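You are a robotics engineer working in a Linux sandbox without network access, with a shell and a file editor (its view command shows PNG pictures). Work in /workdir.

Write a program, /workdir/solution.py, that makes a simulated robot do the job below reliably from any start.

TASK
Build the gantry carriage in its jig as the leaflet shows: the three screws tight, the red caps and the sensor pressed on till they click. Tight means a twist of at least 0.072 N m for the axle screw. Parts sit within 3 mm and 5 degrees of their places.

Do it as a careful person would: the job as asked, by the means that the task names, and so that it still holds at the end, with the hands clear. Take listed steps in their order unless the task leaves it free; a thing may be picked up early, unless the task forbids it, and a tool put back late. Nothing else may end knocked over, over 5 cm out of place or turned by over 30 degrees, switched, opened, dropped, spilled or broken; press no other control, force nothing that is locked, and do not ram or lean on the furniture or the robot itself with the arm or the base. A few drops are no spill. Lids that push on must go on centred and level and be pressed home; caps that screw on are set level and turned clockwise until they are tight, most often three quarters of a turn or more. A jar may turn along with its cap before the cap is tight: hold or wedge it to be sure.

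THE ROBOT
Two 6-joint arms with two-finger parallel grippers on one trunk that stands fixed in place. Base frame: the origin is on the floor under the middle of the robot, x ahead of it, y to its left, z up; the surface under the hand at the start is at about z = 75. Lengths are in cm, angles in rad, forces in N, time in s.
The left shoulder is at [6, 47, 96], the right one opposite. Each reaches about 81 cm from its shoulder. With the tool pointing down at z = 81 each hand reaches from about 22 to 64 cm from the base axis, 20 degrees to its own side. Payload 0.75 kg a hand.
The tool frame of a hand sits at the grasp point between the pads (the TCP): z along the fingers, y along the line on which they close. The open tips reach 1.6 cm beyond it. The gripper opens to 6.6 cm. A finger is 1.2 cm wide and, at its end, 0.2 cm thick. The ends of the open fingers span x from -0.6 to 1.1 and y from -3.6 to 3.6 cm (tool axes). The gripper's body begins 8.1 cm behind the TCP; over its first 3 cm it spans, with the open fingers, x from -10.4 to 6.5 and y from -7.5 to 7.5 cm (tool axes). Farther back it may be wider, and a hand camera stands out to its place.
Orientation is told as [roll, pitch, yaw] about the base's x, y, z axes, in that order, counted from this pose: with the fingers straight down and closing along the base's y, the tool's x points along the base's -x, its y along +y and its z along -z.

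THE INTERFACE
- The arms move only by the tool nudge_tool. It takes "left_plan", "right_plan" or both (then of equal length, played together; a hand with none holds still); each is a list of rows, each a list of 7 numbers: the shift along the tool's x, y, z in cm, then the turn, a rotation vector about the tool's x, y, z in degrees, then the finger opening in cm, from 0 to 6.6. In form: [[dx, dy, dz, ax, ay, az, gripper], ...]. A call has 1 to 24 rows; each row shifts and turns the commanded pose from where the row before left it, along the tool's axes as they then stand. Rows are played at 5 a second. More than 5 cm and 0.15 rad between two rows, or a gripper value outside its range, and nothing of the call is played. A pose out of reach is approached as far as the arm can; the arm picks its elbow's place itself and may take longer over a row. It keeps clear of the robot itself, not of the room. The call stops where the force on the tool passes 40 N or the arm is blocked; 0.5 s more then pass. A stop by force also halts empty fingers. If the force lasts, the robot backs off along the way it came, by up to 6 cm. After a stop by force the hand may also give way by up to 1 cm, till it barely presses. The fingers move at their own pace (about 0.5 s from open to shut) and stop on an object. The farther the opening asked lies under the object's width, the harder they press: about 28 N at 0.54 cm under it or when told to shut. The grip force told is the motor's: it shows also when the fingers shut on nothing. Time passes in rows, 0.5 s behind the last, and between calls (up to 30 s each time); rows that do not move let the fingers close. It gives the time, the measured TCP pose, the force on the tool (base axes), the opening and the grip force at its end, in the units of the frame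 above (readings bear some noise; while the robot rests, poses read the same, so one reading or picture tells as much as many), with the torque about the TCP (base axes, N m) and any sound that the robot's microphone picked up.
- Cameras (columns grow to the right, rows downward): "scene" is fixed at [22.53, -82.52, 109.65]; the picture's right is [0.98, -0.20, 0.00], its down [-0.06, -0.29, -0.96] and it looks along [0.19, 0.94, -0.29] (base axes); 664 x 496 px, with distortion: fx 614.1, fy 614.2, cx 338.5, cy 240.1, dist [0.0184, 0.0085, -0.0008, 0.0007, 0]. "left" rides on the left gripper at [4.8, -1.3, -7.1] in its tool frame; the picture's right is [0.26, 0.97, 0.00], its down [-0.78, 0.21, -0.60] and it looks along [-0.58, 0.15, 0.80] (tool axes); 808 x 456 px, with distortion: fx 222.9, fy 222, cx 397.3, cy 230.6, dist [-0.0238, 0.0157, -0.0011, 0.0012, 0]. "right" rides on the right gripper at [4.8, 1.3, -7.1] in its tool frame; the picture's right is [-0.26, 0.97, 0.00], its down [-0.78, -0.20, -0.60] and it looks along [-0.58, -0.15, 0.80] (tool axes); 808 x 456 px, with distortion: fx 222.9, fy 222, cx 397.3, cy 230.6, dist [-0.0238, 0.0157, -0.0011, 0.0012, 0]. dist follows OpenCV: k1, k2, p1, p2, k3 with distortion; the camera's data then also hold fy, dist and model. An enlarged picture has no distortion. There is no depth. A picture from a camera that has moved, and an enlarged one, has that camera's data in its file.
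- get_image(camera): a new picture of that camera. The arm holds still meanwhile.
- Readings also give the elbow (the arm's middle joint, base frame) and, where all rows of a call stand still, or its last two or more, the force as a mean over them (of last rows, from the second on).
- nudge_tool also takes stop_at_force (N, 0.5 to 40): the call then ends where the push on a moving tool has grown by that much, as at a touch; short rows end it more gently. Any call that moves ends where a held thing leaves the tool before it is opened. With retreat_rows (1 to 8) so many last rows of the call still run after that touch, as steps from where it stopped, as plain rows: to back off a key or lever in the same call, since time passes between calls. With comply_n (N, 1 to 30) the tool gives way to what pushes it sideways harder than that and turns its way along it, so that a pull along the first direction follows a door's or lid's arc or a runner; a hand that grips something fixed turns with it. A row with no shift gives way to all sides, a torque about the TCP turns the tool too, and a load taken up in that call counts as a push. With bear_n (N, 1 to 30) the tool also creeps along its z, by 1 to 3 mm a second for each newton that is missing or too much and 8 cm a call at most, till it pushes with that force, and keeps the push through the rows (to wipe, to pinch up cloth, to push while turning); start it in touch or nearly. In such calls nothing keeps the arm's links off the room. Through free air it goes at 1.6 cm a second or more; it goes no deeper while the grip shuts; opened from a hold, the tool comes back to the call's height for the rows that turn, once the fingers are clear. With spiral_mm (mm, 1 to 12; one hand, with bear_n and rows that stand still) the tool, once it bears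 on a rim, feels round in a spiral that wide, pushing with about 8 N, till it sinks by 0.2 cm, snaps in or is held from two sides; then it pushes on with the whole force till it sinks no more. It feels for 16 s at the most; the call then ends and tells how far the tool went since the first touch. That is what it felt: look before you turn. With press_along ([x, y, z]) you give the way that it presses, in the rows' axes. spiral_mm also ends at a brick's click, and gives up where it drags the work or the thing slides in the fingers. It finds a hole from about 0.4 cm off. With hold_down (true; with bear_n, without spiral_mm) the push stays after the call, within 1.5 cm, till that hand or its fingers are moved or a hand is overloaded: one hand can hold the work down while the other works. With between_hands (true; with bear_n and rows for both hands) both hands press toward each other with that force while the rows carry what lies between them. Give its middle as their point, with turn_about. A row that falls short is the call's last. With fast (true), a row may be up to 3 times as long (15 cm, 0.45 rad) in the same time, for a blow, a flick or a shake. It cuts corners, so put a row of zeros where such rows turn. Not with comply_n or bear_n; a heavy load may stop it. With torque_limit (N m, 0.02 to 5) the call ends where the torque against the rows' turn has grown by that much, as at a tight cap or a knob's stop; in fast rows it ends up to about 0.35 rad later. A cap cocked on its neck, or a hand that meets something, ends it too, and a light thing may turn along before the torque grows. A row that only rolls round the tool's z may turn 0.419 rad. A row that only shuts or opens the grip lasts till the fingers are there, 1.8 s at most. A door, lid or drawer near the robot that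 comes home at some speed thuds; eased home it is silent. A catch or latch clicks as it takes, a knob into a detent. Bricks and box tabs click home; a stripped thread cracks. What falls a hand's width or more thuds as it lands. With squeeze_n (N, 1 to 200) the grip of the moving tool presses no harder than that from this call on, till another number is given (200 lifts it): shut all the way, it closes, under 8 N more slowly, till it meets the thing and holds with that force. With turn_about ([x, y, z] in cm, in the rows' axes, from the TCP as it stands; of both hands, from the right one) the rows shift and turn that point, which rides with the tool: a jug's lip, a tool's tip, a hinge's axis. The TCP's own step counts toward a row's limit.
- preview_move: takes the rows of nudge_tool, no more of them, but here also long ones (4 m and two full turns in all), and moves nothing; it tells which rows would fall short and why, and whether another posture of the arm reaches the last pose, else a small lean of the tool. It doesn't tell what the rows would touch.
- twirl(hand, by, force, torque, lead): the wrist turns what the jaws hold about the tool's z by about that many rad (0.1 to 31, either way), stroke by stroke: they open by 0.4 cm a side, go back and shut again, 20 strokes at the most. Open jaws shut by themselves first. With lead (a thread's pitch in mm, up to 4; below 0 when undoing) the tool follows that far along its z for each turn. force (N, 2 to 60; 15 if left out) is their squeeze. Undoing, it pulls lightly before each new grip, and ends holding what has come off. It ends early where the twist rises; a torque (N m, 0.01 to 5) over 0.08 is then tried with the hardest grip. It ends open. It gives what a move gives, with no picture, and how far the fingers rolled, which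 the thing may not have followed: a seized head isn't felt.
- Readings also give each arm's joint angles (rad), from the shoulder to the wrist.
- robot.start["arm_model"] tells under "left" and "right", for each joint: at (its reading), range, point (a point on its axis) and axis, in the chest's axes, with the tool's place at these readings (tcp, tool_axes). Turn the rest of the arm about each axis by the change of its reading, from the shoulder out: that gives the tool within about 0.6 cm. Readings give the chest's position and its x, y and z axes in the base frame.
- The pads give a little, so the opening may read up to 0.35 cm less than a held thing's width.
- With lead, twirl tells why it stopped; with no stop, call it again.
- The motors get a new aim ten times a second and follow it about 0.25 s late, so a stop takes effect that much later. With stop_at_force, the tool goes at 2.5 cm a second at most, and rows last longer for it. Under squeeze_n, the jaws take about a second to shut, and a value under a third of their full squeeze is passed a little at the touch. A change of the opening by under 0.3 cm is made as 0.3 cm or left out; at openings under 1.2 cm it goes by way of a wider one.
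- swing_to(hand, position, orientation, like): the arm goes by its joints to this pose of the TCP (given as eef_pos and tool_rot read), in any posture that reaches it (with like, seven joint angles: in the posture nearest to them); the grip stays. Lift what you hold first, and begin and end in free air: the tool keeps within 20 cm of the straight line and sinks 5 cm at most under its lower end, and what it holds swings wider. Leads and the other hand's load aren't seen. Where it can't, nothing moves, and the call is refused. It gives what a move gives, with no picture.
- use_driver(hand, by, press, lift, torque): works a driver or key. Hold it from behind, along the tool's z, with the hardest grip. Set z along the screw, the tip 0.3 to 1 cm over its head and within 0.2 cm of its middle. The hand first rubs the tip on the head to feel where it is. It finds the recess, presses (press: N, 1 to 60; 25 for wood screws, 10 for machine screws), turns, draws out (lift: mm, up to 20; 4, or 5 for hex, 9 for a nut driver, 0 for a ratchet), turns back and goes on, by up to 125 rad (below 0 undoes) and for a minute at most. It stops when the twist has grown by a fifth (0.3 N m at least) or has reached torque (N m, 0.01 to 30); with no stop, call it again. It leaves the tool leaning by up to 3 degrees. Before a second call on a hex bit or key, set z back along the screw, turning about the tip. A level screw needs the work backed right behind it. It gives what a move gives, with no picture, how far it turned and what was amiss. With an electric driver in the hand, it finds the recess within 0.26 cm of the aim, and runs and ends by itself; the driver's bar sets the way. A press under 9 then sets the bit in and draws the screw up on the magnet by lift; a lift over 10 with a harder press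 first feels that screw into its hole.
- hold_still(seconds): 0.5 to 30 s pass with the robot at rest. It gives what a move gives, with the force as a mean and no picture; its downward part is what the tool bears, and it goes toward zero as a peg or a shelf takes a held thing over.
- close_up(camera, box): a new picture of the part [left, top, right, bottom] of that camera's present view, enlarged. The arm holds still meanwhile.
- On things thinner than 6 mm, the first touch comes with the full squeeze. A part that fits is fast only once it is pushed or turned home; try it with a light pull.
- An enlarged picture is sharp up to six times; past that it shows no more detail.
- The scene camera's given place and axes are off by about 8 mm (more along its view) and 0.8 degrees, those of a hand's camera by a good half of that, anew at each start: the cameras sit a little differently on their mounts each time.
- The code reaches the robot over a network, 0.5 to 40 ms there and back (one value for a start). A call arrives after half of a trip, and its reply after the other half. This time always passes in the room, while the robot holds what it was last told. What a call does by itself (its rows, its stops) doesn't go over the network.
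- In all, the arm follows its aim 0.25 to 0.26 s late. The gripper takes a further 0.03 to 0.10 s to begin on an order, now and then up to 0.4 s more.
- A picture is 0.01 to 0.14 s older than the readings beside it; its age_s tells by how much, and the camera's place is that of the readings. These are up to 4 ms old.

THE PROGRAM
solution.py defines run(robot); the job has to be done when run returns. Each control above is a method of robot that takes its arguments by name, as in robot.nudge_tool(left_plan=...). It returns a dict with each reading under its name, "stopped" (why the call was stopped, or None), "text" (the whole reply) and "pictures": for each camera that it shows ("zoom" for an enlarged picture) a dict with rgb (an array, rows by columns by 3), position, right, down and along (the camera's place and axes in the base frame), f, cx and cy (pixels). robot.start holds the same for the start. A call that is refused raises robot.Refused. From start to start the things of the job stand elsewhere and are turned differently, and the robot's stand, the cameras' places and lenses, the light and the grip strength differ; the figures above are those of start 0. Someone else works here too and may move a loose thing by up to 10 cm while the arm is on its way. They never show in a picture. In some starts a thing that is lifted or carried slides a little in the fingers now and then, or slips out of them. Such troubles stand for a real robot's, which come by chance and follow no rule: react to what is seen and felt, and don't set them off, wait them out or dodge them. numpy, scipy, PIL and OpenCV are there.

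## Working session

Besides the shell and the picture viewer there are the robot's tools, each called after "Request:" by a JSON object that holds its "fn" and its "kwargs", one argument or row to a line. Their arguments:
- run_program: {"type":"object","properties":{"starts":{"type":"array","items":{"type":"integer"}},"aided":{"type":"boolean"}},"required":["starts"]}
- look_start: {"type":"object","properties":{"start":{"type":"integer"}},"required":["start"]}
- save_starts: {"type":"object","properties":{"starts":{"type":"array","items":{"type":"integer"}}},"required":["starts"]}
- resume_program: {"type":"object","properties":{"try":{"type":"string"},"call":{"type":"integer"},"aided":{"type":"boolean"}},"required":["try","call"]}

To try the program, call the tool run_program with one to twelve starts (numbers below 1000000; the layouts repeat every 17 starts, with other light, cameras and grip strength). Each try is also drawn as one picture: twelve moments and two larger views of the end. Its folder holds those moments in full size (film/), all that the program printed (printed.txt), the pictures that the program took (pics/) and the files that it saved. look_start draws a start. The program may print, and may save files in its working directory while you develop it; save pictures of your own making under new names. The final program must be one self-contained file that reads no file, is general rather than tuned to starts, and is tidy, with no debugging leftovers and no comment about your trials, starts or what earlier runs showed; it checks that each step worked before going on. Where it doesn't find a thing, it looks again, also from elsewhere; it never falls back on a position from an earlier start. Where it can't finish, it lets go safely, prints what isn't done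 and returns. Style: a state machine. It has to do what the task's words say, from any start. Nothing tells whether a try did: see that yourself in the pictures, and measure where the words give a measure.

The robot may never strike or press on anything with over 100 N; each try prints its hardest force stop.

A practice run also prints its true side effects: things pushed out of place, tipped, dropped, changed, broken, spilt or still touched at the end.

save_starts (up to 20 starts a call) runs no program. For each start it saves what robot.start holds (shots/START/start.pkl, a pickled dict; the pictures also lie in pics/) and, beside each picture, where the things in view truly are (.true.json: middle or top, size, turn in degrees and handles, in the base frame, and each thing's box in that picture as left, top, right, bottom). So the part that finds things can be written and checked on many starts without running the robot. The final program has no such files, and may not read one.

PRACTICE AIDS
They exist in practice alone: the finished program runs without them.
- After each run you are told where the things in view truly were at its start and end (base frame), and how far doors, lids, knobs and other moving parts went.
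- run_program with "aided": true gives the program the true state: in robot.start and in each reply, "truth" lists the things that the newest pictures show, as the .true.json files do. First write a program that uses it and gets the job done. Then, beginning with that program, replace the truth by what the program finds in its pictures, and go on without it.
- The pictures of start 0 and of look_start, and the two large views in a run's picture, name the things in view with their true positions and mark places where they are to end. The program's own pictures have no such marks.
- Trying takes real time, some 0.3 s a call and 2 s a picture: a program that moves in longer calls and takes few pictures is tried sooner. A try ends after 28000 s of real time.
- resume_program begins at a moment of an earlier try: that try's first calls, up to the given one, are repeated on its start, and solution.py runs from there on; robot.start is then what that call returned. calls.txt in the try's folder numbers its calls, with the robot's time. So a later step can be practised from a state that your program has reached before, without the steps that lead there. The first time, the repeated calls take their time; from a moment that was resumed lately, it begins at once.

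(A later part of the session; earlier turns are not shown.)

View /workdir/v/a.png

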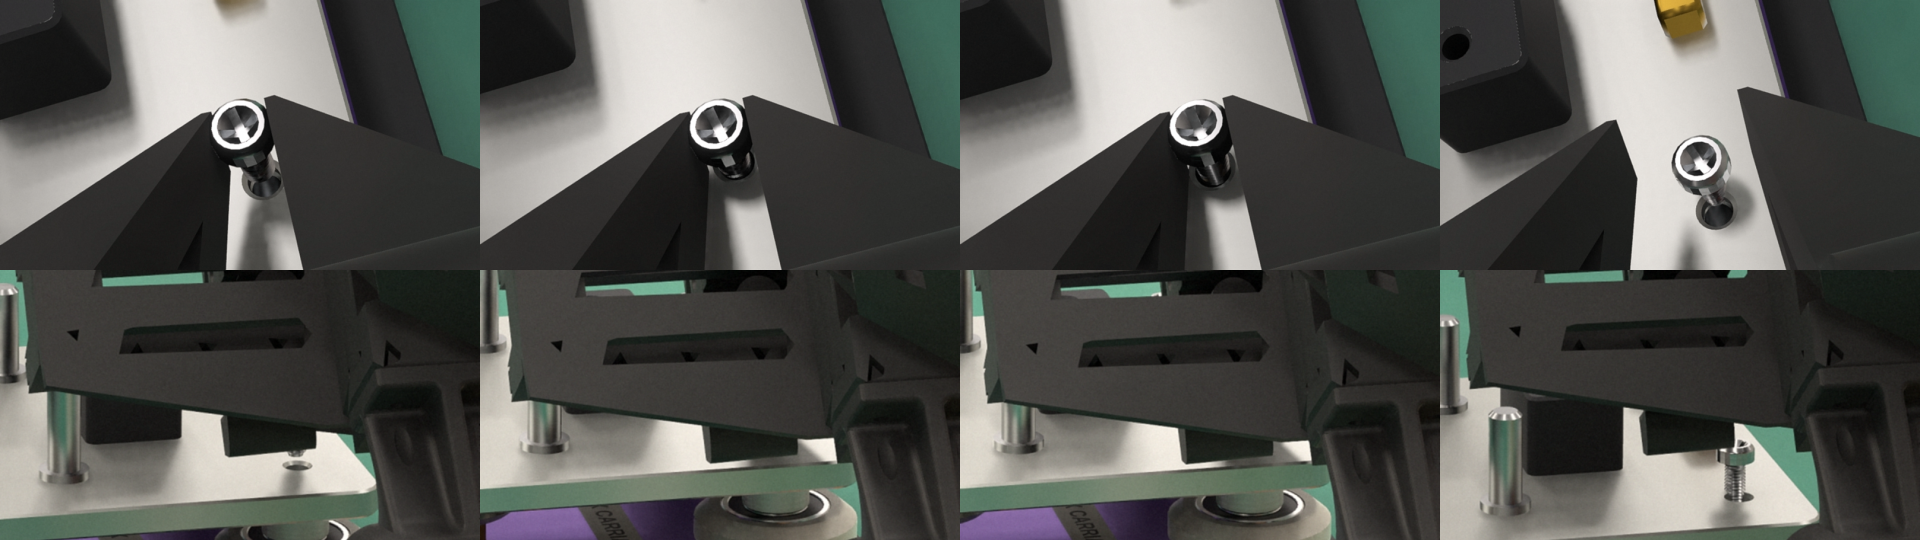

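```bash
cd /workdir/dev; wc -l src/*.py; cat src/90_assembly.py
```

```text
   189 src/10_geometry.py
   187 src/20_shapes.py
   101 src/25_kinds.py
   296 src/30_pictures.py
   219 src/40_hand.py
    62 src/50_calibration.py
   183 src/60_bench.py
    99 src/65_room.py
   201 src/70_plan.py
    85 src/80_survey.py
    73 src/85_steps.py
   702 src/90_assembly.py
  2397 total
# ---------------------------------------------------------------------------------- state machine

class Assembly:
    """Each state has a method of its name, which does its work, checks it and returns the next state."""
    # How often a state may be entered for one step of the leaflet, and in all, before the job is given up.
    PATIENCE = {State.PREPARE: 3, State.SEARCH: 4, State.PLAN: 40, State.PRESS: 4, State.SHIFT_PLATE: 6,
                State.TAKE_DRIVER: 6, State.LIFT_DRIVER: 8, State.AIM_DRIVER: 10, State.RETURN_DRIVER: 4,
                State.RECOVER: 20}
    TOTAL_PATIENCE = {State.RECOVER: 80, State.HOOK: 8}

    def __init__(self, robot):
        self.robot = robot
        self.hands = [Hand(robot, 'left'), Hand(robot, 'right')]
        self.steps = list(leaflet())
        self.state, self.visits, self.all_visits = State.PREPARE, Counter(), Counter()
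        self.step, self.hand = self.steps[0], self.hands[0]
        self.bench = self.move = self.hooking = self.part = self.trouble = None
        self.posts = self.plate = None  # the poses of the jig and the plate as the working hand last saw them
        self.in_hand = None  # the held part's pose in the tool frame

    def advance(self):
        for visits, patience in ((self.visits, self.PATIENCE), (self.all_visits, self.TOTAL_PATIENCE)):
            visits[self.state] += 1
            if visits[self.state] > patience.get(self.state, np.inf):
                self.state = State.FINISH
        try:
            self.state = getattr(self, self.state.name.lower())()
        except (Trouble, self.robot.Refused, ValueError, cv2.error) as trouble:
            isinstance(trouble, (ValueError, cv2.error)) and print(__import__('traceback').format_exc()[-700:])  # DEV
            print(f'{self.step.name}: {trouble}')
            self.trouble = trouble
            self.state = State.DONE if self.state is State.FINISH else State.RECOVER

    # .................................................................................... moving

    @property
    def laid_plate(self):
        return next(part for part in self.bench.parts if part.kind is PLATE and part.fitted)

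    @property
    def support(self):
        """The shape and pose of what the present step's part goes onto."""
        return (PLATE_SHAPE, self.laid_plate.pose) if self.step.on_plate else (JIG, self.bench.jig)

    def travel(self, hand, posture):
        """Takes a hand to a posture, with the other one out of its way."""
        for other in self.hands:
            if other is not hand and abs(other.posture - parked(other)).max() > 0.1:
                self.go(other, parked(other))
        self.go(hand, posture)

    def go(self, hand, posture):
        held = self.part if self.in_hand is not None and hand is self.hand else None
        surface = gripper_cloud(hand, max(hand.grip, hand.opening))
        if held:
            surface = np.vstack([surface, cloud(apply(self.in_hand, held.kind.shape.surface), 0.5, 0.4)])
        relief = Relief(self.bench, held)
        if not np.isfinite(posture).all() or relief.room(hand, posture[None], surface) < -0.65 - BRUSH:
            raise NoWay(f'the {hand.name} hand cannot get there')
        way, stride = relief.route(hand, posture, surface)
        print('      way', origin(hand.arm.pose(way)).round().tolist(), stride)  # DEV
        hand.follow(way, stride=stride)
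        hand.rest()

    def has_room(self, tool):
        """Whether the working hand can take this pose without touching anything."""
        hand, posture = self.hand, self.hand.arm.solve(tool)
        if not np.isfinite(hand.arm.strain(posture)):
            return False
        surface = gripper_cloud(hand, hand.opening, tight=True)
        print('    room', Relief(self.bench, self.part).room(hand, posture[None], surface))  # DEV
        return Relief(self.bench, self.part).room(hand, posture[None], surface)[0] > -0.1

    def holds_part(self):
        return self.in_hand is not None and self.move.grasp.holds(self.hand.opening)

    def doubt_part(self, factor):
        """Notes that the move has failed, and forgets its part when little credit is left."""
        part = self.move.part
        part.failed_grasps.append(self.move.source @ self.move.grasp.pose)
        part.credit *= factor
        if part.credit < 0.3 and part in self.bench.loose():
            self.bench.parts.remove(part)

    def grip_part(self, pose):
        """Shuts the fingers on the part, which lies at this pose."""
        hand, grasp = self.hand, self.move.grasp
        hand.set_fingers(0.0)
        print('    gripped', hand.opening, 10 * hand.miss(pose @ grasp.pose, TIP)[3:])  # DEV
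        if not grasp.holds(hand.opening) or (self.part.kind is SCREW and RIM_ONLY[0] < hand.opening < RIM_ONLY[1]):
            raise Trouble(f'the {self.part.kind.name} was not gripped')
        in_hand = invert(hand.pose) @ pose
        self.in_hand = shift([0, -apply(in_hand, apply(grasp.pose, TIP))[1], 0]) @ in_hand

    def let_go(self):
        self.part.pose = self.hand.pose @ self.in_hand
        self.hand.set_fingers(self.move.grasp.width + GAP)
        self.in_hand = None

    def graze(self):
        """Lowers the fingertips onto the mat beside a low part. Where they touch tells how far off the part is."""
        hand, move = self.hand, self.move
        sight = self.part.middle - origin(hand.pose @ hand.mount())
        tool = move.source @ move.grasp.pose
        lean = tool[:3, 2] * (1, 1, 0)
        tool = shift(lean * max(norm(lean) - 0.3, 0)) @ tool  # leaning fingers have to reach further round the part
        tool = lifted(tool, apply(move.source, self.part.kind.shape.points)[:, 2].min()
                      - apply(tool, fingers(hand.grip, 0.3).points)[:, 2].min())
        hand.settle(lifted(tool, 0.5), across=0.12, height=0.2, tries=3)
        felt = hand.sink(tool, TIP, 0.6)
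        print('    felt %.2f' % felt, 10 * hand.miss(tool, TIP)[3:])  # DEV
        if felt > 0.5:
            raise Trouble('the fingertips are held up above the mat')
        slide = shift(sight * np.clip(felt, -0.6, 0.4) / sight[2])
        move.source, tool = slide @ move.source, slide @ tool
        hand.settle(lifted(tool, 0.2), across=0.1, height=0.15, tries=4, push=0)
        hand.step_towards(lifted(tool, -0.05), push=1 + 8 * abs(tool[2, 1]))
        if hand.miss(tool, TIP)[5] < -0.15:
            hand.sink(tool, TIP, 0)

    def draw_bit(self):
        """Draws the bit straight out of the recess, turning it back within its play so that it does not bind."""
        hand, driver = self.hand, self.hand.pose @ self.in_hand
        for angle in heading(driver[:3, 0]) + deg(np.arange(3, 13, 3)):
            hand.rest()
            tool = shift(origin(driver)) @ turn(2, angle) @ invert(self.in_hand)
            hand.follow(hand.arm.solve(lifted(tool, np.array([0, 0, 0.5, 1.0, 1.6, 2.2]))), push=0)
            print('    drawn', -hand.miss(tool, TIP)[5], hand.force)  # DEV
            if hand.miss(tool, TIP)[5] < -1.2:
                return hand.rest()
        raise Trouble('the bit sticks in the screw')

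    def lower_driver(self, tool):
        """Lowers the driver, whose tip is in the hole of its stand, until the tool is at this pose. Lets go of it."""
        hand = self.hand
        hand.follow(hand.arm.solve(lifted(tool, np.linspace(-hand.miss(tool, TIP)[5], 0.5, 7)[1:])), push=0)
        any(hand.wobble_towards(tool, TIP, radius, rows=7) < 0.2 for radius in (0.02, 0.1, 0.15))
        if hand.miss(tool, TIP)[5] < -1.5:
            raise Trouble('the driver sticks in its stand')
        self.release_driver()

    def release_driver(self):
        """Opens the fingers and draws the hand straight back from the driver."""
        hand = self.hand
        hand.payload, hand.grip, self.in_hand, self.move = 0.0, Hand.OPEN, None, None
        self.bench.parts = [part for part in self.bench.parts if part.kind is not DRIVER]
        hand.rest()
        hand.follow(hand.arm.solve(hand.pose @ shift(np.outer((-1.5, -3, -5, -7), UP))))
        hand.rest()

    # ................................................................................... looking

    def sight(self, picture, shape, pose):
        """Where the jig or the plate, which is thought to be at this pose, shows in a picture."""
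        if self.in_hand is not None:
            self.part.pose = self.hand.pose @ self.in_hand
        options = dict(sigma=spread(0.5, 0.6), screens=self.bench.screens(picture, shape), reach=6)
        match = picture.match(shape, pose, slide=12, **options)
        if match.score < 0.8:
            guesses = [match.pose, *shift(np.vstack([circle(0.35, 0, corners=6), circle(0.7, 0, corners=8)])) @ pose]
            match = picture.best_match(shape, guesses, **options)
        print('    support %.2f' % match.score, 10 * origin(invert(pose) @ match.pose), np.degrees(to_twist(invert(pose) @ match.pose)[:3]))  # DEV
        if match.score < 0.6:
            raise Trouble('the carriage cannot be made out')
        return match.pose

    def sight_support(self):
        return self.sight(self.hand.look(), *self.support)

    def look_over_posts(self):
        """A picture from just above where the plate is laid."""
        self.travel(self.hand, self.hand.arm.solve(lifted(self.move.target @ self.move.grasp.pose, HOVER)))
        return self.hand.look()

    def sight_part(self, seen_before=False):
        """Looks closely at the part to be moved; tells whether it lies as the move assumes."""
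        bench, move, part, kind = self.bench, self.move, self.part, self.part.kind
        picture = self.hand.zoom(part.middle + lathe([(kind.radius + 0.8, z) for z in (-0.8, 0.8)]))
        match = bench.locate(picture, kind, [move.source], 1.0)
        print('    located %.2f' % match.score, 10 * (origin(match.pose) - origin(move.source)))  # DEV
        if len(kind.tips) > 1 and match.score < 0.9:
            place = np.r_[apply(match.pose, kind.middle)[:2], bench.level]
            other = bench.locate(picture, kind, kind.guesses(place, 0), 0.5)
            if (other.score > max(match.score + 0.04, kind.least_score)
                    and angle_between(other.pose[:3, 2], match.pose[:3, 2]) > deg(20)):
                print('    lies otherwise %.2f %.2f' % (other.score, match.score))  # DEV
                part.pose = kind.settled(other.pose, bench.level)
                return False
        if match.score < kind.least_score - 0.07:
            if not seen_before:
                self.doubt_part(0.6)
                bench.scan(self.hand)
            return seen_before
        turned = norm(to_twist(match.pose @ invert(move.source))[:3])
        move.source, part.pose = match.pose, kind.settled(match.pose, bench.level)
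        return turned < deg(12)

    def sight_held(self, fresh=False):
        """Measures how the part sits between the fingers. An earlier measure stands unless the part has slid."""
        hand, kind = self.hand, self.part.kind
        if not self.holds_part():
            raise Trouble(f'the {kind.name} has slipped out of the fingers')
        picture = hand.zoom(apply(hand.pose @ self.in_hand, kind.middle + 1.6 * (kind.shape.points - kind.middle)))
        pivot, scale = picture.tool @ shift(apply(self.in_hand @ self.move.grasp.pose, TIP)), picture.focal[0] / 10
        options = dict(screens=picture.screens(0.08), pivot=pivot, reach=int(0.07 * scale) + 3)
        crosswise = np.cross(self.in_hand[:3, 2], [0, 1, 0])
        sways, slips, sigma = (0,), np.zeros((1, 3)), spread((1, 6, 1), (0.2, 0.04, 0.08))
        if kind is SCREW:
            sways, slips, sigma = (0, -10, 10), np.outer((0, -0.1, 0.1), (1, 0, 0)), spread(6, (0.2, 0.04, 0.08))
        elif kind is PLATE:
            slips, sigma = np.outer((0, -0.5, 0.5, 1.0), UP), spread((1, 6, 1), (0.4, 0.04, 0.4))
        guesses = [pivot @ from_twist(np.r_[deg(sway * crosswise + [0, pitch, 0]), slip]) @ invert(pivot)
                   @ picture.tool @ self.in_hand for pitch in (0, -10, 10) for sway in sways for slip in slips]
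        near = picture.best_match(kind.close_shape, guesses, sigma, **options)
        slid = picture.best_match(kind.close_shape, guesses[::len(sways)], sigma, slide=int(0.35 * scale), **options)
        match = max(near, slid, key=lambda match: match.score)
        print('    held %.2f' % match.score, 10 * (origin(invert(picture.tool) @ match.pose) - origin(self.in_hand)), np.degrees(to_twist(invert(picture.tool) @ match.pose @ invert(self.in_hand))[:3]))  # DEV
        if not fresh and kind is not PLATE:
            unmoved = picture.match(kind.close_shape, guesses[0], spread(0.1, 0.005), **options)
            print('    unmoved %.2f' % unmoved.score)  # DEV
            if unmoved.score > max(match.score - 0.12, 0.45):
                return
        if match.score < {PLATE: 0.7, ROUND_SPACER: 0.4}.get(kind, 0.5):
            raise Trouble(f'the {kind.name} does not sit between the fingers')
        self.in_hand = invert(picture.tool) @ match.pose

    def sight_screw(self, picture, screens):
        """The match of the present step's screw in its hole, loose or run down."""
        loose = self.plate @ self.step.place
        guesses = lifted(loose, -np.linspace(0, SCREW_TRAVEL, 4))
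        match = picture.best_match(SCREW_SHAPE, guesses, spread(1, (0.08, 0.08, 0.2)),
                                   screens=[*screens, (PLATE_SHAPE, self.plate, 0)], reach=8, slide=10)
        print('    head %.2f' % match.score, origin(invert(loose) @ match.pose))  # DEV
        return match

    @staticmethod
    def sight_driver(picture, guess, sigma, screens=()):
        match = picture.best_match(DRIVER_SHAPE, lifted(guess, np.array([0, -0.7, 0.7])), sigma, slide=20, reach=8,
                                   screens=[*picture.screens(), *screens], pivot=guess @ shift(DRIVER_GRIP * UP))
        print('    driver %.2f' % match.score, 10 * origin(invert(guess) @ match.pose), np.degrees(to_twist(invert(guess) @ match.pose)[:3]))  # DEV
        if match.score < 0.7:
            raise Trouble('the electric driver cannot be made out')
        return match.pose

    def sight_standing_driver(self):
        stand = self.bench.jig @ STAND_PLACE
        return self.sight_driver(self.hand.look(), stand @ DRIVER_PLACE, spread((1.5, 1.5, 10), 1.0),
                                 [(STAND_BLOCK, stand, 0.1)])

    def sight_held_driver(self):
        """Measures how the driver sits between the fingers. Returns the picture."""
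        if not self.holds_part():
            raise Trouble('the electric driver has slipped out of the fingers')
        picture = self.hand.look()
< truncated lines 269-434 >
...      self.let_go()
                self.part.pose, self.part.fitted = self.move.target, True
                hand.rise(lead_in + 1.5)
                return State.PRESS if kind.clicks and not hand.heard_click else State.INSPECT
            hand.rise(hand.miss(tool, origin(self.in_hand))[5] + lead_in + 0.8)
            hand.rest()
        raise Trouble(f'the {kind.name} does not go on')

    def press(self):
        """Presses the part home from above, harder and harder until it clicks."""
        kind = self.part.kind
        hand, opening, grasp = pressing_grasp(self.hands, Relief(self.bench, self.part), kind, self.part.pose)
        self.hand, hand.grip, hand.heard_click = hand, opening, False
        place = invert(self.support[1]) @ self.part.pose @ grasp
        self.travel(hand, hand.arm.solve(lifted(self.part.pose @ grasp, self.step.lead_in + 1.5)))
        tool = self.sight_support() @ place
        hand.settle(lifted(tool, self.step.lead_in + 0.2), across=0.08, height=0.15)
        hand.step_towards(lifted(tool, self.step.lead_in / 2), push=0)
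        hand.step_towards(tool, push=2)
        hand.push_home((10, 15, 20, 24, 28) if kind.clicks else (4, 8))
        hand.rise(self.step.lead_in + 1.5)
        hand.grip = 3.5
        return State.INSPECT

    def inspect(self):
        """Sees that the part sits in its place."""
        hand, kind = self.hand, self.part.kind
        hand.rest()
        support = self.sight_support()
        seat = support @ self.step.place
        picture = hand.zoom(apply(seat, kind.middle + 1.5 * (kind.shape.points - kind.middle)))
        if kind is SCREW:
            self.plate = support
            return State.STEP_DONE if self.sight_screw(picture, picture.screens()).score > 0.55 else State.LOOK_AGAIN
        match = picture.best_match(kind.shape, lifted(seat, np.array([0, 0.5])), spread((1, 1, 5), (0.1, 0.1, 0.5)),
                                   screens=picture.screens(), reach=14)
        print('    inspected %.2f' % match.score, 10 * origin(invert(seat) @ match.pose), np.degrees(to_twist(invert(seat) @ match.pose)[:3]), hand.heard_click)  # DEV
        if kind.clicks and hand.heard_click:
            return State.STEP_DONE
        height = origin(invert(seat) @ match.pose)[2]
        if match.score < 0.4 or height < -0.7:
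            return State.LOOK_AGAIN
        flush = height < (0.2 if kind.clicks else 0.4)
        return State.STEP_DONE if flush and self.visits[State.PRESS] >= 2 * kind.clicks else State.PRESS

    def look_again(self):
        """Looks from elsewhere for a part that does not show in its place, and in the end gives it up."""
        hand, middle, looks = self.hand, self.part.middle, self.visits[State.LOOK_AGAIN] % len(JIG_VIEWS)
        if not looks:
            self.bench.parts.remove(self.part)
            raise Trouble(f'the {self.part.kind.name} is not in its place')
        self.travel(hand, overlooking(hand, middle, middle[2] + 6, JIG_VIEWS[looks - 1]))
        return State.INSPECT

    def lay_plate(self):
        """Lays the held plate on the posts."""
        hand, seat = self.hand, self.posts @ self.step.place
        self.travel(hand, hand.arm.solve(lifted(seat @ invert(self.in_hand), 1.5)))
        self.sight_held()
        tool, point = seat @ invert(self.in_hand), origin(self.in_hand)
        hand.settle(lifted(tool, 0.3), point, across=0.05, height=0.15, tries=6)
        hand.step_towards(lifted(tool, -0.05), point, push=1)
        hand.settle(tool, point, across=0.04, height=0.2, tries=4, push=1)
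        print('    laid', 10 * hand.miss(tool, point)[3:], np.degrees(hand.miss(tool, point)[:3]))  # DEV
        if abs(hand.miss(tool, point)[5]) > 0.4:
            raise Trouble('the plate does not come to lie on the posts')
        self.let_go()
        self.part.pose, self.part.fitted = self.move.target, True
        hand.rise(HOVER)
        return State.INSPECT_PLATE

    def inspect_plate(self):
        """Sees that the holes of the plate lie over the posts."""
        seat, holes = self.posts @ self.step.place, np.c_[POSTS, np.zeros(3)]
        self.plate = self.sight(self.look_over_posts(), PLATE_SHAPE, seat)
        offset = from_twist(to_twist(invert(seat) @ self.plate) * [0, 0, 1, 1, 1, 0])
        self.part.pose = self.bench.jig @ self.step.place @ offset
        worst = norm(apply(offset, holes) - holes, axis=1).max()
        print('    worst hole %.2f' % worst)  # DEV
        return State.SHIFT_PLATE if worst > 0.09 + 0.025 * self.visits[State.SHIFT_PLATE] else State.STEP_DONE

    def shift_plate(self):
        """Takes the plate up once more, to lay it better."""
        hand, tool = self.hand, self.plate @ self.move.grasp.pose
        hand.settle(lifted(tool, 1.3), across=0.15, height=0.3, tries=3)
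        hand.settle(tool, across=0.08, height=0.15, push=0)
        self.grip_part(self.plate)
        self.part.fitted = False
        hand.rise(1.0)
        return State.LAY_PLATE

    def take_driver(self):
        """Grips the electric driver from the side."""
        hand, grasp = self.hands[1], DRIVER.grasps[0]
        self.hand, hand.grip = hand, Hand.OPEN
        home, tries = self.bench.jig @ STAND_PLACE @ DRIVER_PLACE, self.visits[State.TAKE_DRIVER] - 1
        self.travel(hand, hand.arm.solve(home @ shift([-7, 1.5 * np.sin(2.4 * tries), tries % 3]) @ grasp.pose))
        home = self.sight_standing_driver()
        self.part = Part(DRIVER, home, fitted=True)
        self.move = Move(hand, self.part, grasp, home, home, Purpose.RELAY, 0.0)
        hand.follow(hand.arm.solve(home @ shift(np.outer((-7, -5, -3, -1.5, 0), (1, 0, 0))) @ grasp.pose))
        hand.settle(home @ grasp.pose, across=0.1, height=0.2)
        self.grip_part(home)
        hand.payload, self.move.source = DRIVER_WEIGHT, hand.pose @ self.in_hand
        self.bench.parts.append(self.part)
        return State.LIFT_DRIVER

    def lift_driver(self):
        """Lifts the driver out of its stand and notes where it stood. One that binds is set back and gripped anew."""
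        hand, tool = self.hand, self.move.source @ invert(self.in_hand)
        for goal in lifted(tool, np.linspace(0, STAND_TOP + 1, 5)):
            if hand.miss(goal, TIP)[5] > 0.7:
                hand.follow(hand.arm.solve(lifted(goal, np.array([-hand.miss(goal, TIP)[5] / 2, 0]))), push=0)
                print('      lifted', 10 * hand.miss(goal, TIP)[3:], np.degrees(hand.miss(goal, TIP)[:3]), hand.force)  # DEV
                if hand.miss(goal, TIP)[5] > 0.9:
                    self.lower_driver(tool)
                    return State.TAKE_DRIVER
        hand.rest()
        self.sight_held_driver()
        self.move.source = tool @ self.in_hand
        hand.follow([hand.arm.solve(shift(-7 * self.move.source[:3, 0]) @ hand.pose)])
        return State.STEP_DONE

    def aim_driver(self):
        """Brings the tip of the driver over the head of the screw."""
        hand, head = self.hand, self.step.place @ shift(SCREW_LENGTH * UP)
        attitude, _ = driver_over(hand, Relief(self.bench, self.part), origin(self.support[1] @ head) - UP)
        self.travel(hand, hand.arm.solve(lifted(attitude, HOVER) @ invert(self.in_hand)))
        self.plate = self.sight(self.sight_held_driver(), *self.support)
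        tool = moved_to(attitude, origin(self.plate @ head) + 1.2 * UP) @ invert(self.in_hand)
        hand.settle(tool, origin(self.in_hand), across=0.15, height=0.25, tries=3)
        hand.rest()
        picture = hand.zoom(apply(self.plate @ head, lathe([(1.2, -1), (1.2, 4)])))
        driver, sigma = picture.tool @ self.in_hand, spread((0.3, 0.3, 0.2), 0.03)
        driver = picture.match(DRIVER_SHAPE, driver, sigma, reach=8, pivot=lifted(driver, 10)).pose
        print('    tip', 10 * (origin(driver) - origin(picture.tool @ self.in_hand)))  # DEV
        self.in_hand = invert(picture.tool) @ driver
        screw = self.sight_screw(picture, [(DRIVER_SHAPE, driver, 0.05)])
        aim = apply(screw.pose, SCREW_LENGTH * UP) if screw.score > 0.6 else origin(self.plate @ head)
        self.move.target = moved_to(attitude, aim + 0.6 * spiral(self.visits[State.DRIVE] - 1))
        return State.DRIVE

    def drive(self):
        """Presses the driver, which starts under pressure, into the head and follows it down until the clutch clicks.

        A click that comes before the screw has gone its whole way counts only when it is heard a second time.
        """
        hand, tip, tool = self.hand, origin(self.in_hand), self.move.target @ invert(self.in_hand)
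        hand.settle(lifted(tool, 0.35), tip, across=0.07, height=0.15)
        SCENE(self, 'a', self.move.target)  # DEV
        for height in (-0.05, -0.2):
            hand.step_towards(lifted(tool, height), tip, push=0)
        SCENE(self, 'b', self.move.target)  # DEV
        hand.heard_click = False
        for push in np.minimum(np.arange(4, 50, 2), 14):
            hand.step_towards(lifted(tool, -hand.miss(tool, tip)[5] - 0.15), tip, push=push)
            if hand.heard_click:
                break
        SCENE(self, 'c', self.move.target)  # DEV
        print('    ends at %.2f' % -hand.miss(tool, tip)[5], hand.heard_click)  # DEV
        run_down = hand.miss(tool, tip)[5] > SCREW_TRAVEL + 0.15
        self.draw_bit()
        SCENE(self, 'd', self.move.target)  # DEV
        if not hand.heard_click:
            raise Trouble('the clutch does not click')
        return State.STEP_DONE if run_down or self.visits[State.DRIVE] > 1 else State.AIM_DRIVER

    def hook(self):
        """Draws a part into the open with the driver's tip. One that does not show where it should is sought anew."""
        hand, move, part = self.hand, self.hooking, self.hooking.part
        first, last = move.source @ move.grasp.pose, move.target @ move.grasp.pose
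        self.travel(hand, hand.arm.solve(lifted(first, HOVER) @ invert(self.in_hand)))
        self.sight_held_driver()
        if part in self.bench.parts and self.bench.confirm(hand, part):
            way = np.array([first @ from_twist(twist) for twist in np.linspace(0, to_twist(invert(first) @ last), 20)])
            tools = shift(part.middle - apply(move.source, part.kind.middle)) @ way @ invert(self.in_hand)
            hand.settle(lifted(tools[0], 1.5), origin(self.in_hand), across=0.1, height=0.2)
            SCENE(self, 'h', part.pose)  # DEV
            hand.settle(tools[0], origin(self.in_hand), across=0.2, height=0.1, push=0)
            hand.follow(hand.arm.solve(tools[1:]), push=0)
            print('    hooked', 10 * hand.miss(tools[-1], origin(self.in_hand))[3:], hand.force)  # DEV
            part.pose = shift(origin(last - first)) @ part.pose
            hand.rise(HOVER)
            hand.rest()
            self.bench.confirm(hand, part)
        return State.STEP_DONE

    def return_driver(self):
        """Feels the driver back into its hole in the stand, lets go and sees that it stands."""
        hand, home = self.hand, self.move.source
        over = lifted(home, STAND_TOP + 1)
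        if norm((origin(hand.pose @ self.in_hand) - origin(over))[:2]) > 3:
            self.travel(hand, hand.arm.solve(over @ shift([-7, 0, 0]) @ invert(self.in_hand)))
            hand.follow(hand.arm.solve(over @ shift(np.outer((-4, -2, 0), (1, 0, 0))) @ invert(self.in_hand)))
        else:
            hand.rise(origin(over - hand.pose @ self.in_hand)[2])
        for attempt in range(12):
            hand.rest()
            self.sight_held_driver()
            tip, tool = origin(self.in_hand), shift(3 * spiral(attempt)) @ home @ invert(self.in_hand)
            hand.settle(lifted(tool, STAND_TOP), tip, across=0.1, height=0.2, tries=4)
            SCENE(self, 'r', lifted(home, STAND_TOP))  # DEV
            for height in STAND_TOP - np.array([0.8, 1.6]):
                hand.step_towards(lifted(tool, height), tip, push=0)
            if -hand.miss(tool, tip)[5] < STAND_TOP - 1.1:
                break
            hand.rise(1.2)
        else:
            raise Trouble('the driver does not go into its stand')
        self.lower_driver(tool)
        self.sight_standing_driver()
        return State.STEP_DONE

    def step_done(self):
        self.steps.pop(0)
        self.visits.clear()
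        return State.NEXT_STEP

    def recover(self):
        """Frees the hand after trouble, so that the step can be taken up again."""
        hand, move, bench = self.hand, self.move, self.bench
        if bench is None:
            return State.PREPARE
        if self.step.kind is DRIVER:
            return State.RECOVER_DRIVER
        if self.holds_part():
            self.doubt_part(1)
            hand.rise(1.0)
            move.target = move.source
            return State.SET_DOWN
        lost = self.in_hand is not None
        if lost and move.purpose is Purpose.FIT and norm(origin(hand.pose @ self.in_hand - move.target)[:2]) < 1.5:
            move.part.pose, move.part.fitted = move.target, True  # it may have dropped into its place
        elif move:
            self.doubt_part(0 if lost else 0.8)
        self.in_hand = None
        if not isinstance(self.trouble, NoWay):
            hand.set_fingers(min(max(hand.grip, hand.opening + GAP), Hand.OPEN))
            hand.anchor()
            hand.rise(HOVER)
            hand.rest()
            bench.scan(hand)
        if move and move.part.fitted and move.part in bench.parts:
            return State.INSPECT_PLATE if move.part.kind is PLATE else State.INSPECT
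        return State.NEXT_STEP

    def recover_driver(self):
        """Frees the driver after trouble. One that is no longer in the hand is sought in its stand."""
        if self.holds_part():
            self.draw_bit()
            return State.LIFT_DRIVER if self.step is TAKING_DRIVER else State.NEXT_STEP
        if self.steps[0] is not TAKING_DRIVER:
            self.steps.insert(0, TAKING_DRIVER)
        if self.move:
            self.release_driver()
        return State.NEXT_STEP

    def finish(self):
        """Puts back what is still held and takes the hands away."""
        hand = self.hand
        if self.holds_part() and self.part.kind is DRIVER:
            with suppress(Trouble):
                self.return_driver()
        if self.holds_part():
            tool = self.move.source @ self.move.grasp.pose
            with suppress(Trouble):
                self.travel(hand, hand.arm.solve(lifted(tool, 1.5)))
            self.put_down(lifted(hand.pose, hand.miss(tool, TIP)[5]))
        if hand.opening < 1.2:
            hand.set_fingers(1.6)
        for hand in self.hands if self.bench else ():
            with suppress(Trouble):
                hand.rise(HOVER)
                self.go(hand, parked(hand))
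        return State.DONE


def run(robot):
    assembly = Assembly(robot)
    while assembly.state is not State.DONE:
        assembly.advance()
    left = [step.name for step in assembly.steps]
    print('Not done: ' + '; '.join(left) if left else 'The carriage is built.')
```

```bash
cd /workdir/dev; cat src/40_hand.py; cat src/85_steps.py
```

```text
# ------------------------------------------------------------------------------------------ hands

class Friction:
    """Learns where each joint comes to rest beside its aim: a drift, a sag and a dead band that grows with load."""
    SCATTER = 1e-3 * np.array([2.5, 3, 4.5, 3, 4, 4])

    def __init__(self):
        self.state = 1e-3 * np.array([np.zeros(6), [0, 2.4, 2.5, 5, 6, 0], [4.5, 1, 3.5, 2, 3, 5],
                                      [0, 1.7, 1.7, 0, 0, 0]]).T
        self.variance = np.tile(1e-6 * np.diag([6, 0.4, 3, 0.15]), (6, 1, 1))

    @staticmethod
    def causes(load, direction):
        return np.c_[np.ones(6), load, -direction, -direction * abs(load)]

    def offset(self, load, direction):
        return (self.state * self.causes(load, direction)).sum(1)

    def learn(self, load, direction, miss, travel):
        self.variance[:, 0, 0] += 2e-7 + 1e-5 * min(travel, 1)
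        for j, causes in enumerate(self.causes(load, direction)):
            if direction[j]:
                gain = self.variance[j] @ causes / (causes @ self.variance[j] @ causes + self.SCATTER[j] ** 2)
                self.state[j] += gain * np.clip(miss[j], -0.008, 0.008)
                self.variance[j] -= np.outer(gain, causes @ self.variance[j])


class Hand:
    """One arm with its gripper and camera. Its poses are true ones: the readings, corrected by a calibration."""
    OPEN = 6.6
    COMPLIANCE = 1 / np.array([80, 205, 270, 60, 70, 30])  # rad per N m
    # Joint offsets, sag of the joints per N m of load, and the twist of the camera on its mount.
    CALIBRATION_SPREAD = np.r_[np.full(6, deg(2.0)), [1e-5, 2e-3, 2e-3, 4e-3, 4e-3, 1e-5], spread(0.5, 0.4)]

    def __init__(self, robot, name):
        self.robot, self.name = robot, name
        self.side = 1 if name == 'left' else -1
        self.arm = Linkage(self.side)
        self.calibration = np.zeros(18)
        self.friction = Friction()
        self.lens = robot.start['pictures'][name]
        self.nominal_mount = from_twist(np.r_[Rotation.from_matrix(
            [[0.2557 * self.side, -0.7755, -0.5772], [0.9667, 0.2051 * self.side, 0.1527 * self.side],
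             [0.0, -0.5971, 0.8022]]).as_rotvec(), 4.8, -1.28 * self.side, -7.15])
        self.grip, self.aim, self.heard_click, self.payload = self.OPEN, None, False, 0.0
        self.read(robot.start)

    def read(self, reply):
        pose = shift(reply[self.name + '_eef_pos'])
        pose[:3, :3] = Rotation.from_euler('xyz', reply[self.name + '_tool_rot']).as_matrix()
        self.joints = self.arm.solve(pose @ pointing(0))
        self.opening = reply[self.name + '_width']
        self.force = np.array(reply.get(self.name + '_mean force', reply[self.name + '_contact_force']))
        self.heard_click |= any(sound in reply['text'] for sound in ('snap', 'click'))
        self.reply = reply

    def correction(self, joints, calibration=None):
        calibration = self.calibration if calibration is None else calibration
        return calibration[:6] + calibration[6:12] * self.arm.load(joints)

    def true_pose(self, joints):
        return self.arm.pose(joints + self.correction(joints))

    def mount(self, calibration=None):
        return self.nominal_mount @ from_twist((self.calibration if calibration is None else calibration)[12:])

    @property
    def posture(self):
        return self.joints + self.correction(self.joints)

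    @property
    def pose(self):
        return self.arm.pose(self.posture)

    def anchor(self, rise=0.0):
        """Gives the arm an absolute aim at its present place, so that later rows start from a known pose."""
        aim = self.arm.raised(self.resting_aim(), rise)
        pose = self.arm.pose(aim)
        angles = Rotation.from_matrix((pose @ pointing(0))[:3, :3]).as_euler('xyz')
        self.read(self.robot.swing_to(hand=self.name, position=origin(pose).tolist(), orientation=angles.tolist(),
                                      like=np.insert(aim, 2, 0).tolist()))
        self.aim = aim

    def play(self, aims, stride=4.0):
        """Sends the arm through these joint aims."""
        passed = [self.aim]
        for aim in aims:
            turns, shifts = norm(self.arm.steps(np.linspace(passed[-1], aim, 21)).reshape(-1, 2, 3), axis=2).T
            count = 1 + int(20 * max(turns.max() / 0.14, shifts.max() / stride))
            passed += list(np.linspace(passed[-1], aim, count + 1)[1:])
        rows = [[*step[3:].tolist(), *np.degrees(step[:3]).tolist(), float(self.grip)]
                for step in self.arm.steps(np.array(passed))]
        for first in range(0, len(rows), 24):
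            self.read(self.robot.nudge_tool(**{self.name + '_plan': rows[first:first + 24]}))
            if self.reply['stopped'] or 'out of reach' in self.reply['text']:
                reason, self.aim = self.reply['stopped'] or 'it fell short', self.joints
                self.anchor(0.5)
                raise Trouble(f'the {self.name} arm was stopped: {reason}')
        self.aim = passed[-1]

    def torques(self, joints, force):
        """What the joints need for a force at the fingertips."""
        return force @ self.arm.jacobian(joints, apply(self.arm.pose(joints), TIP))[3:] / 100

    def lead(self, joints, direction, force=0.0):
        """How far the joints must be aimed beyond their place to get there in this direction and exert a force."""
        return (self.COMPLIANCE * self.torques(joints, force + self.payload * UP)
                - self.friction.offset(self.arm.load(joints), direction))

    def follow(self, postures, push=None, stride=3.5):
        """Goes through true postures, leading each joint by its friction. In touch, give the downward push."""
        aims, first, last, direction = [], self.joints, self.joints, np.zeros(6)
        for posture in postures:
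            joints = posture - self.correction(posture - self.correction(posture))
            moves = abs(joints - last) > 2e-4
            direction = np.where(moves, np.sign(joints - last), direction)
            lead = self.lead(joints, direction, -(push or 0) * UP)
            if not aims and abs(joints - last).max() > 0.03:
                aims.append(last + lead)
            aims.append(joints + lead)
            last = np.where(moves, joints, last)
        self.play(aims, stride)
        if push is None:
            self.friction.learn(self.arm.load(joints), direction, self.joints - joints, norm(joints - first))

    def miss(self, goal, point):
        """The turn and the shift, in base axes, that take a point of the tool to where the goal pose has it."""
        pose = self.pose
        return np.r_[to_twist(goal @ invert(pose))[:3], apply(goal, point) - apply(pose, point)]

    def posture_near(self, goal, point):
        """A posture close to a nearby goal that leaves the sticky big joints alone where the wrist can do."""
        posture, tolerance = self.posture, spread(1.0, (0.04, 0.04, 0.1))
        slopes = self.arm.jacobian(posture, apply(self.pose, point)) / tolerance[:, None]
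        wanted = self.miss(goal, point) / tolerance
        options = []
        for big in itertools.product((False, True), repeat=3):
            used = np.array(big + (True,) * 3)
            change = np.zeros(6)
            change[used] = np.linalg.lstsq(slopes[:, used], wanted, rcond=None)[0]
            options.append((((slopes @ change - wanted) ** 2).sum() + np.dot(big, (0.3, 0.6, 0.4)), posture + change))
        return min(options, key=lambda option: option[0])[1]

    def step_towards(self, goal, point=TIP, push=None):
        self.follow([self.posture_near(goal, point)], push)
        print('      step', 10 * self.miss(goal, point)[3:], np.degrees(self.miss(goal, point)[:3]), push, self.force)  # DEV

    def wobble_towards(self, goal, point, radius, rows=12):
        """Goes to a nearby goal with the wrist circling, so that a part finds its way. Tells how far short it stays."""
        postures = np.linspace(self.posture, self.posture_near(goal, point), rows + 1)[1:]
        phases = np.arange(rows - 1) * 2 * np.pi / 5
        postures[:-1, 3:5] += np.c_[np.cos(phases) / np.sin(self.joints[4]), np.sin(phases)] * radius / self.arm.HAND
        self.follow(postures, push=0)
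        print('      wobble', 10 * self.miss(goal, point)[3:], np.degrees(self.miss(goal, point)[:3]), self.force)  # DEV
        return -self.miss(goal, point)[5]

    def settle(self, goal, point=TIP, across=0.04, height=0.1, tries=6, push=None):
        """Brings a point of the tool to where the goal pose has it, within these tolerances if it can."""
        beyond = np.zeros(3)
        for _ in range(tries):
            miss = self.miss(goal, point)
            astray = abs(miss) >= spread(1.2, (across, across, height))
            if not astray.any():
                return
            self.step_towards(shift(beyond) @ goal, point, push)
            if push is not None:  # friction is not learnt in touch, so aim further while the tool keeps falling short
                left = self.miss(goal, point)[3:]
                beyond = np.clip(beyond + 0.7 * left, -0.3, 0.3) * (astray[3:] & (left * miss[3:] > 0))

    def rise(self, height):
        self.follow([self.arm.raised(self.posture, part) for part in np.linspace(0, height, 5)[1:]], push=0)

    def sink(self, goal, point, beyond):
        """Lowers the tool gently towards a goal until it is held up or so far beyond. Tells how far short it stays."""
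        height, last = -self.miss(goal, point)[5], np.inf
        while -beyond < height < last - 0.06:
            self.step_towards(lifted(goal, height - 0.25), point, push=5)
            height, last = -self.miss(goal, point)[5], height
        return height

    def resting_aim(self):
        """The middle of each joint's dead band, where it does not creep."""
        return self.joints + self.lead(self.joints, np.zeros(6))

    def rest(self):
        self.play([self.resting_aim()])

    def bear(self, force, rows=1):
        """Pushes with the fingertips from where they are, building the force up over so many rows."""
        torque = self.torques(self.joints, force)
        direction = np.where(abs(torque) > 0.013 * norm(force) + 0.08, np.sign(torque), 0)
        self.play(np.linspace(self.aim, self.joints + self.lead(self.joints, direction, force), rows + 1)[1:])

    def push_home(self, pushes):
        """Pushes down harder and harder until a click is heard."""
        with suppress(Trouble):
            for push in pushes:
                if not self.heard_click:
                    self.bear(-push * UP, rows=3)
                    print('    push', push, self.force, self.heard_click)  # DEV
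        self.anchor()

    def set_fingers(self, opening):
        self.grip = opening
        self.play([self.aim])

    def look(self):
        return Picture(self, self.robot.get_image(camera=self.name)['pictures'][self.name])

    def zoom(self, points):
        """An enlarged picture that holds these points."""
        wide = Picture(self, self.lens)
        pixels = np.clip(wide.pixels(np.reshape(points, (-1, 3))), 0, wide.size)
        half = wide.size * np.clip((np.ptp(pixels, axis=0) / wide.size).max() / 2, 1 / 12, 1 / 2)
        middle = np.clip((pixels.min(0) + pixels.max(0)) / 2, half, wide.size - half)
        box = np.r_[middle - half, middle + half].round().astype(int).tolist()
        return Picture(self, self.robot.close_up(camera=self.name, box=box)['pictures']['zoom'])


# ---------------------------------------------------------------------------------------- leaflet

class State(Enum):
    PREPARE = auto()
    NEXT_STEP = auto()
    SEARCH = auto()
    CLEAR = auto()
    PLAN = auto()
    SIGHT_POSTS = auto()
    APPROACH = auto()
    PICK = auto()
    SET_DOWN = auto()
    FIT = auto()
    PRESS = auto()
    INSPECT = auto()
    LOOK_AGAIN = auto()
    LAY_PLATE = auto()
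    INSPECT_PLATE = auto()
    SHIFT_PLATE = auto()
    TAKE_DRIVER = auto()
    LIFT_DRIVER = auto()
    AIM_DRIVER = auto()
    DRIVE = auto()
    HOOK = auto()
    RETURN_DRIVER = auto()
    STEP_DONE = auto()
    RECOVER = auto()
    RECOVER_DRIVER = auto()
    FINISH = auto()
    DONE = auto()


@dataclass
class Step:
    """A step of the job, the state it begins in and the place of its part on the jig or on the plate."""
    name: str
    begins: State
    kind: Kind = None
    place: np.ndarray = None
    lead_in: float = 0.0  # how far above its place the part engages
    on_plate: bool = False


LAYING_PLATE = Step(PLATE.name, State.PLAN, PLATE, shift(POST_TOP * UP))
TAKING_DRIVER = Step('taking the electric driver', State.TAKE_DRIVER, DRIVER)
HOOKING = Step('drawing a part into the open', State.HOOK, DRIVER)
RETURNING_DRIVER = Step('putting the electric driver back', State.RETURN_DRIVER, DRIVER)


def leaflet():
    posts = list(zip(('rear left', 'rear right', 'front'), POSTS))
    pins = list(zip(('left', 'right'), PINS))
    spacers = (ROUND_SPACER, ROUND_SPACER, HEX_SPACER)
    yield Step('laying the parts ready', State.CLEAR)
    for layer, kinds, z in (('lower ', spacers, 1.4), ('', (WHEEL,) * 3, 2.4), ('upper ', spacers, 3.5)):
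        for (name, post), kind in zip(posts, kinds):
            yield Step(f'{layer}{kind.name} on the {name} post', State.PLAN, kind, shift([*post, z]) @ turn(2, deg(30)),
                       POST_TOP - z)
    yield LAYING_PLATE
    for name, post in posts:
        yield Step(f'{SCREW.name} in the {name} post', State.PLAN, SCREW, shift([*post, 0]), PLATE_TOP, True)
    yield TAKING_DRIVER
    for name, post in posts:
        yield Step(f'tightening the {name} screw', State.AIM_DRIVER, DRIVER, shift([*post, 0]), on_plate=True)
    yield RETURNING_DRIVER
    for name, pin in pins:
        yield Step(f'{IDLER.name} on the {name} pin', State.PLAN, IDLER, shift([*pin, PIN_FOOT]), PIN_TOP - PIN_FOOT,
                   True)
    yield Step(SENSOR.name, State.PLAN, SENSOR, shift([*STUD, PLATE_TOP]), STUD_TOP - PLATE_TOP, True)
    for name, pin in pins:
        yield Step(f'{CAP.name} on the {name} pin', State.PLAN, CAP, shift([*pin, 2.3]), PIN_TOP - 2.3, True)
```

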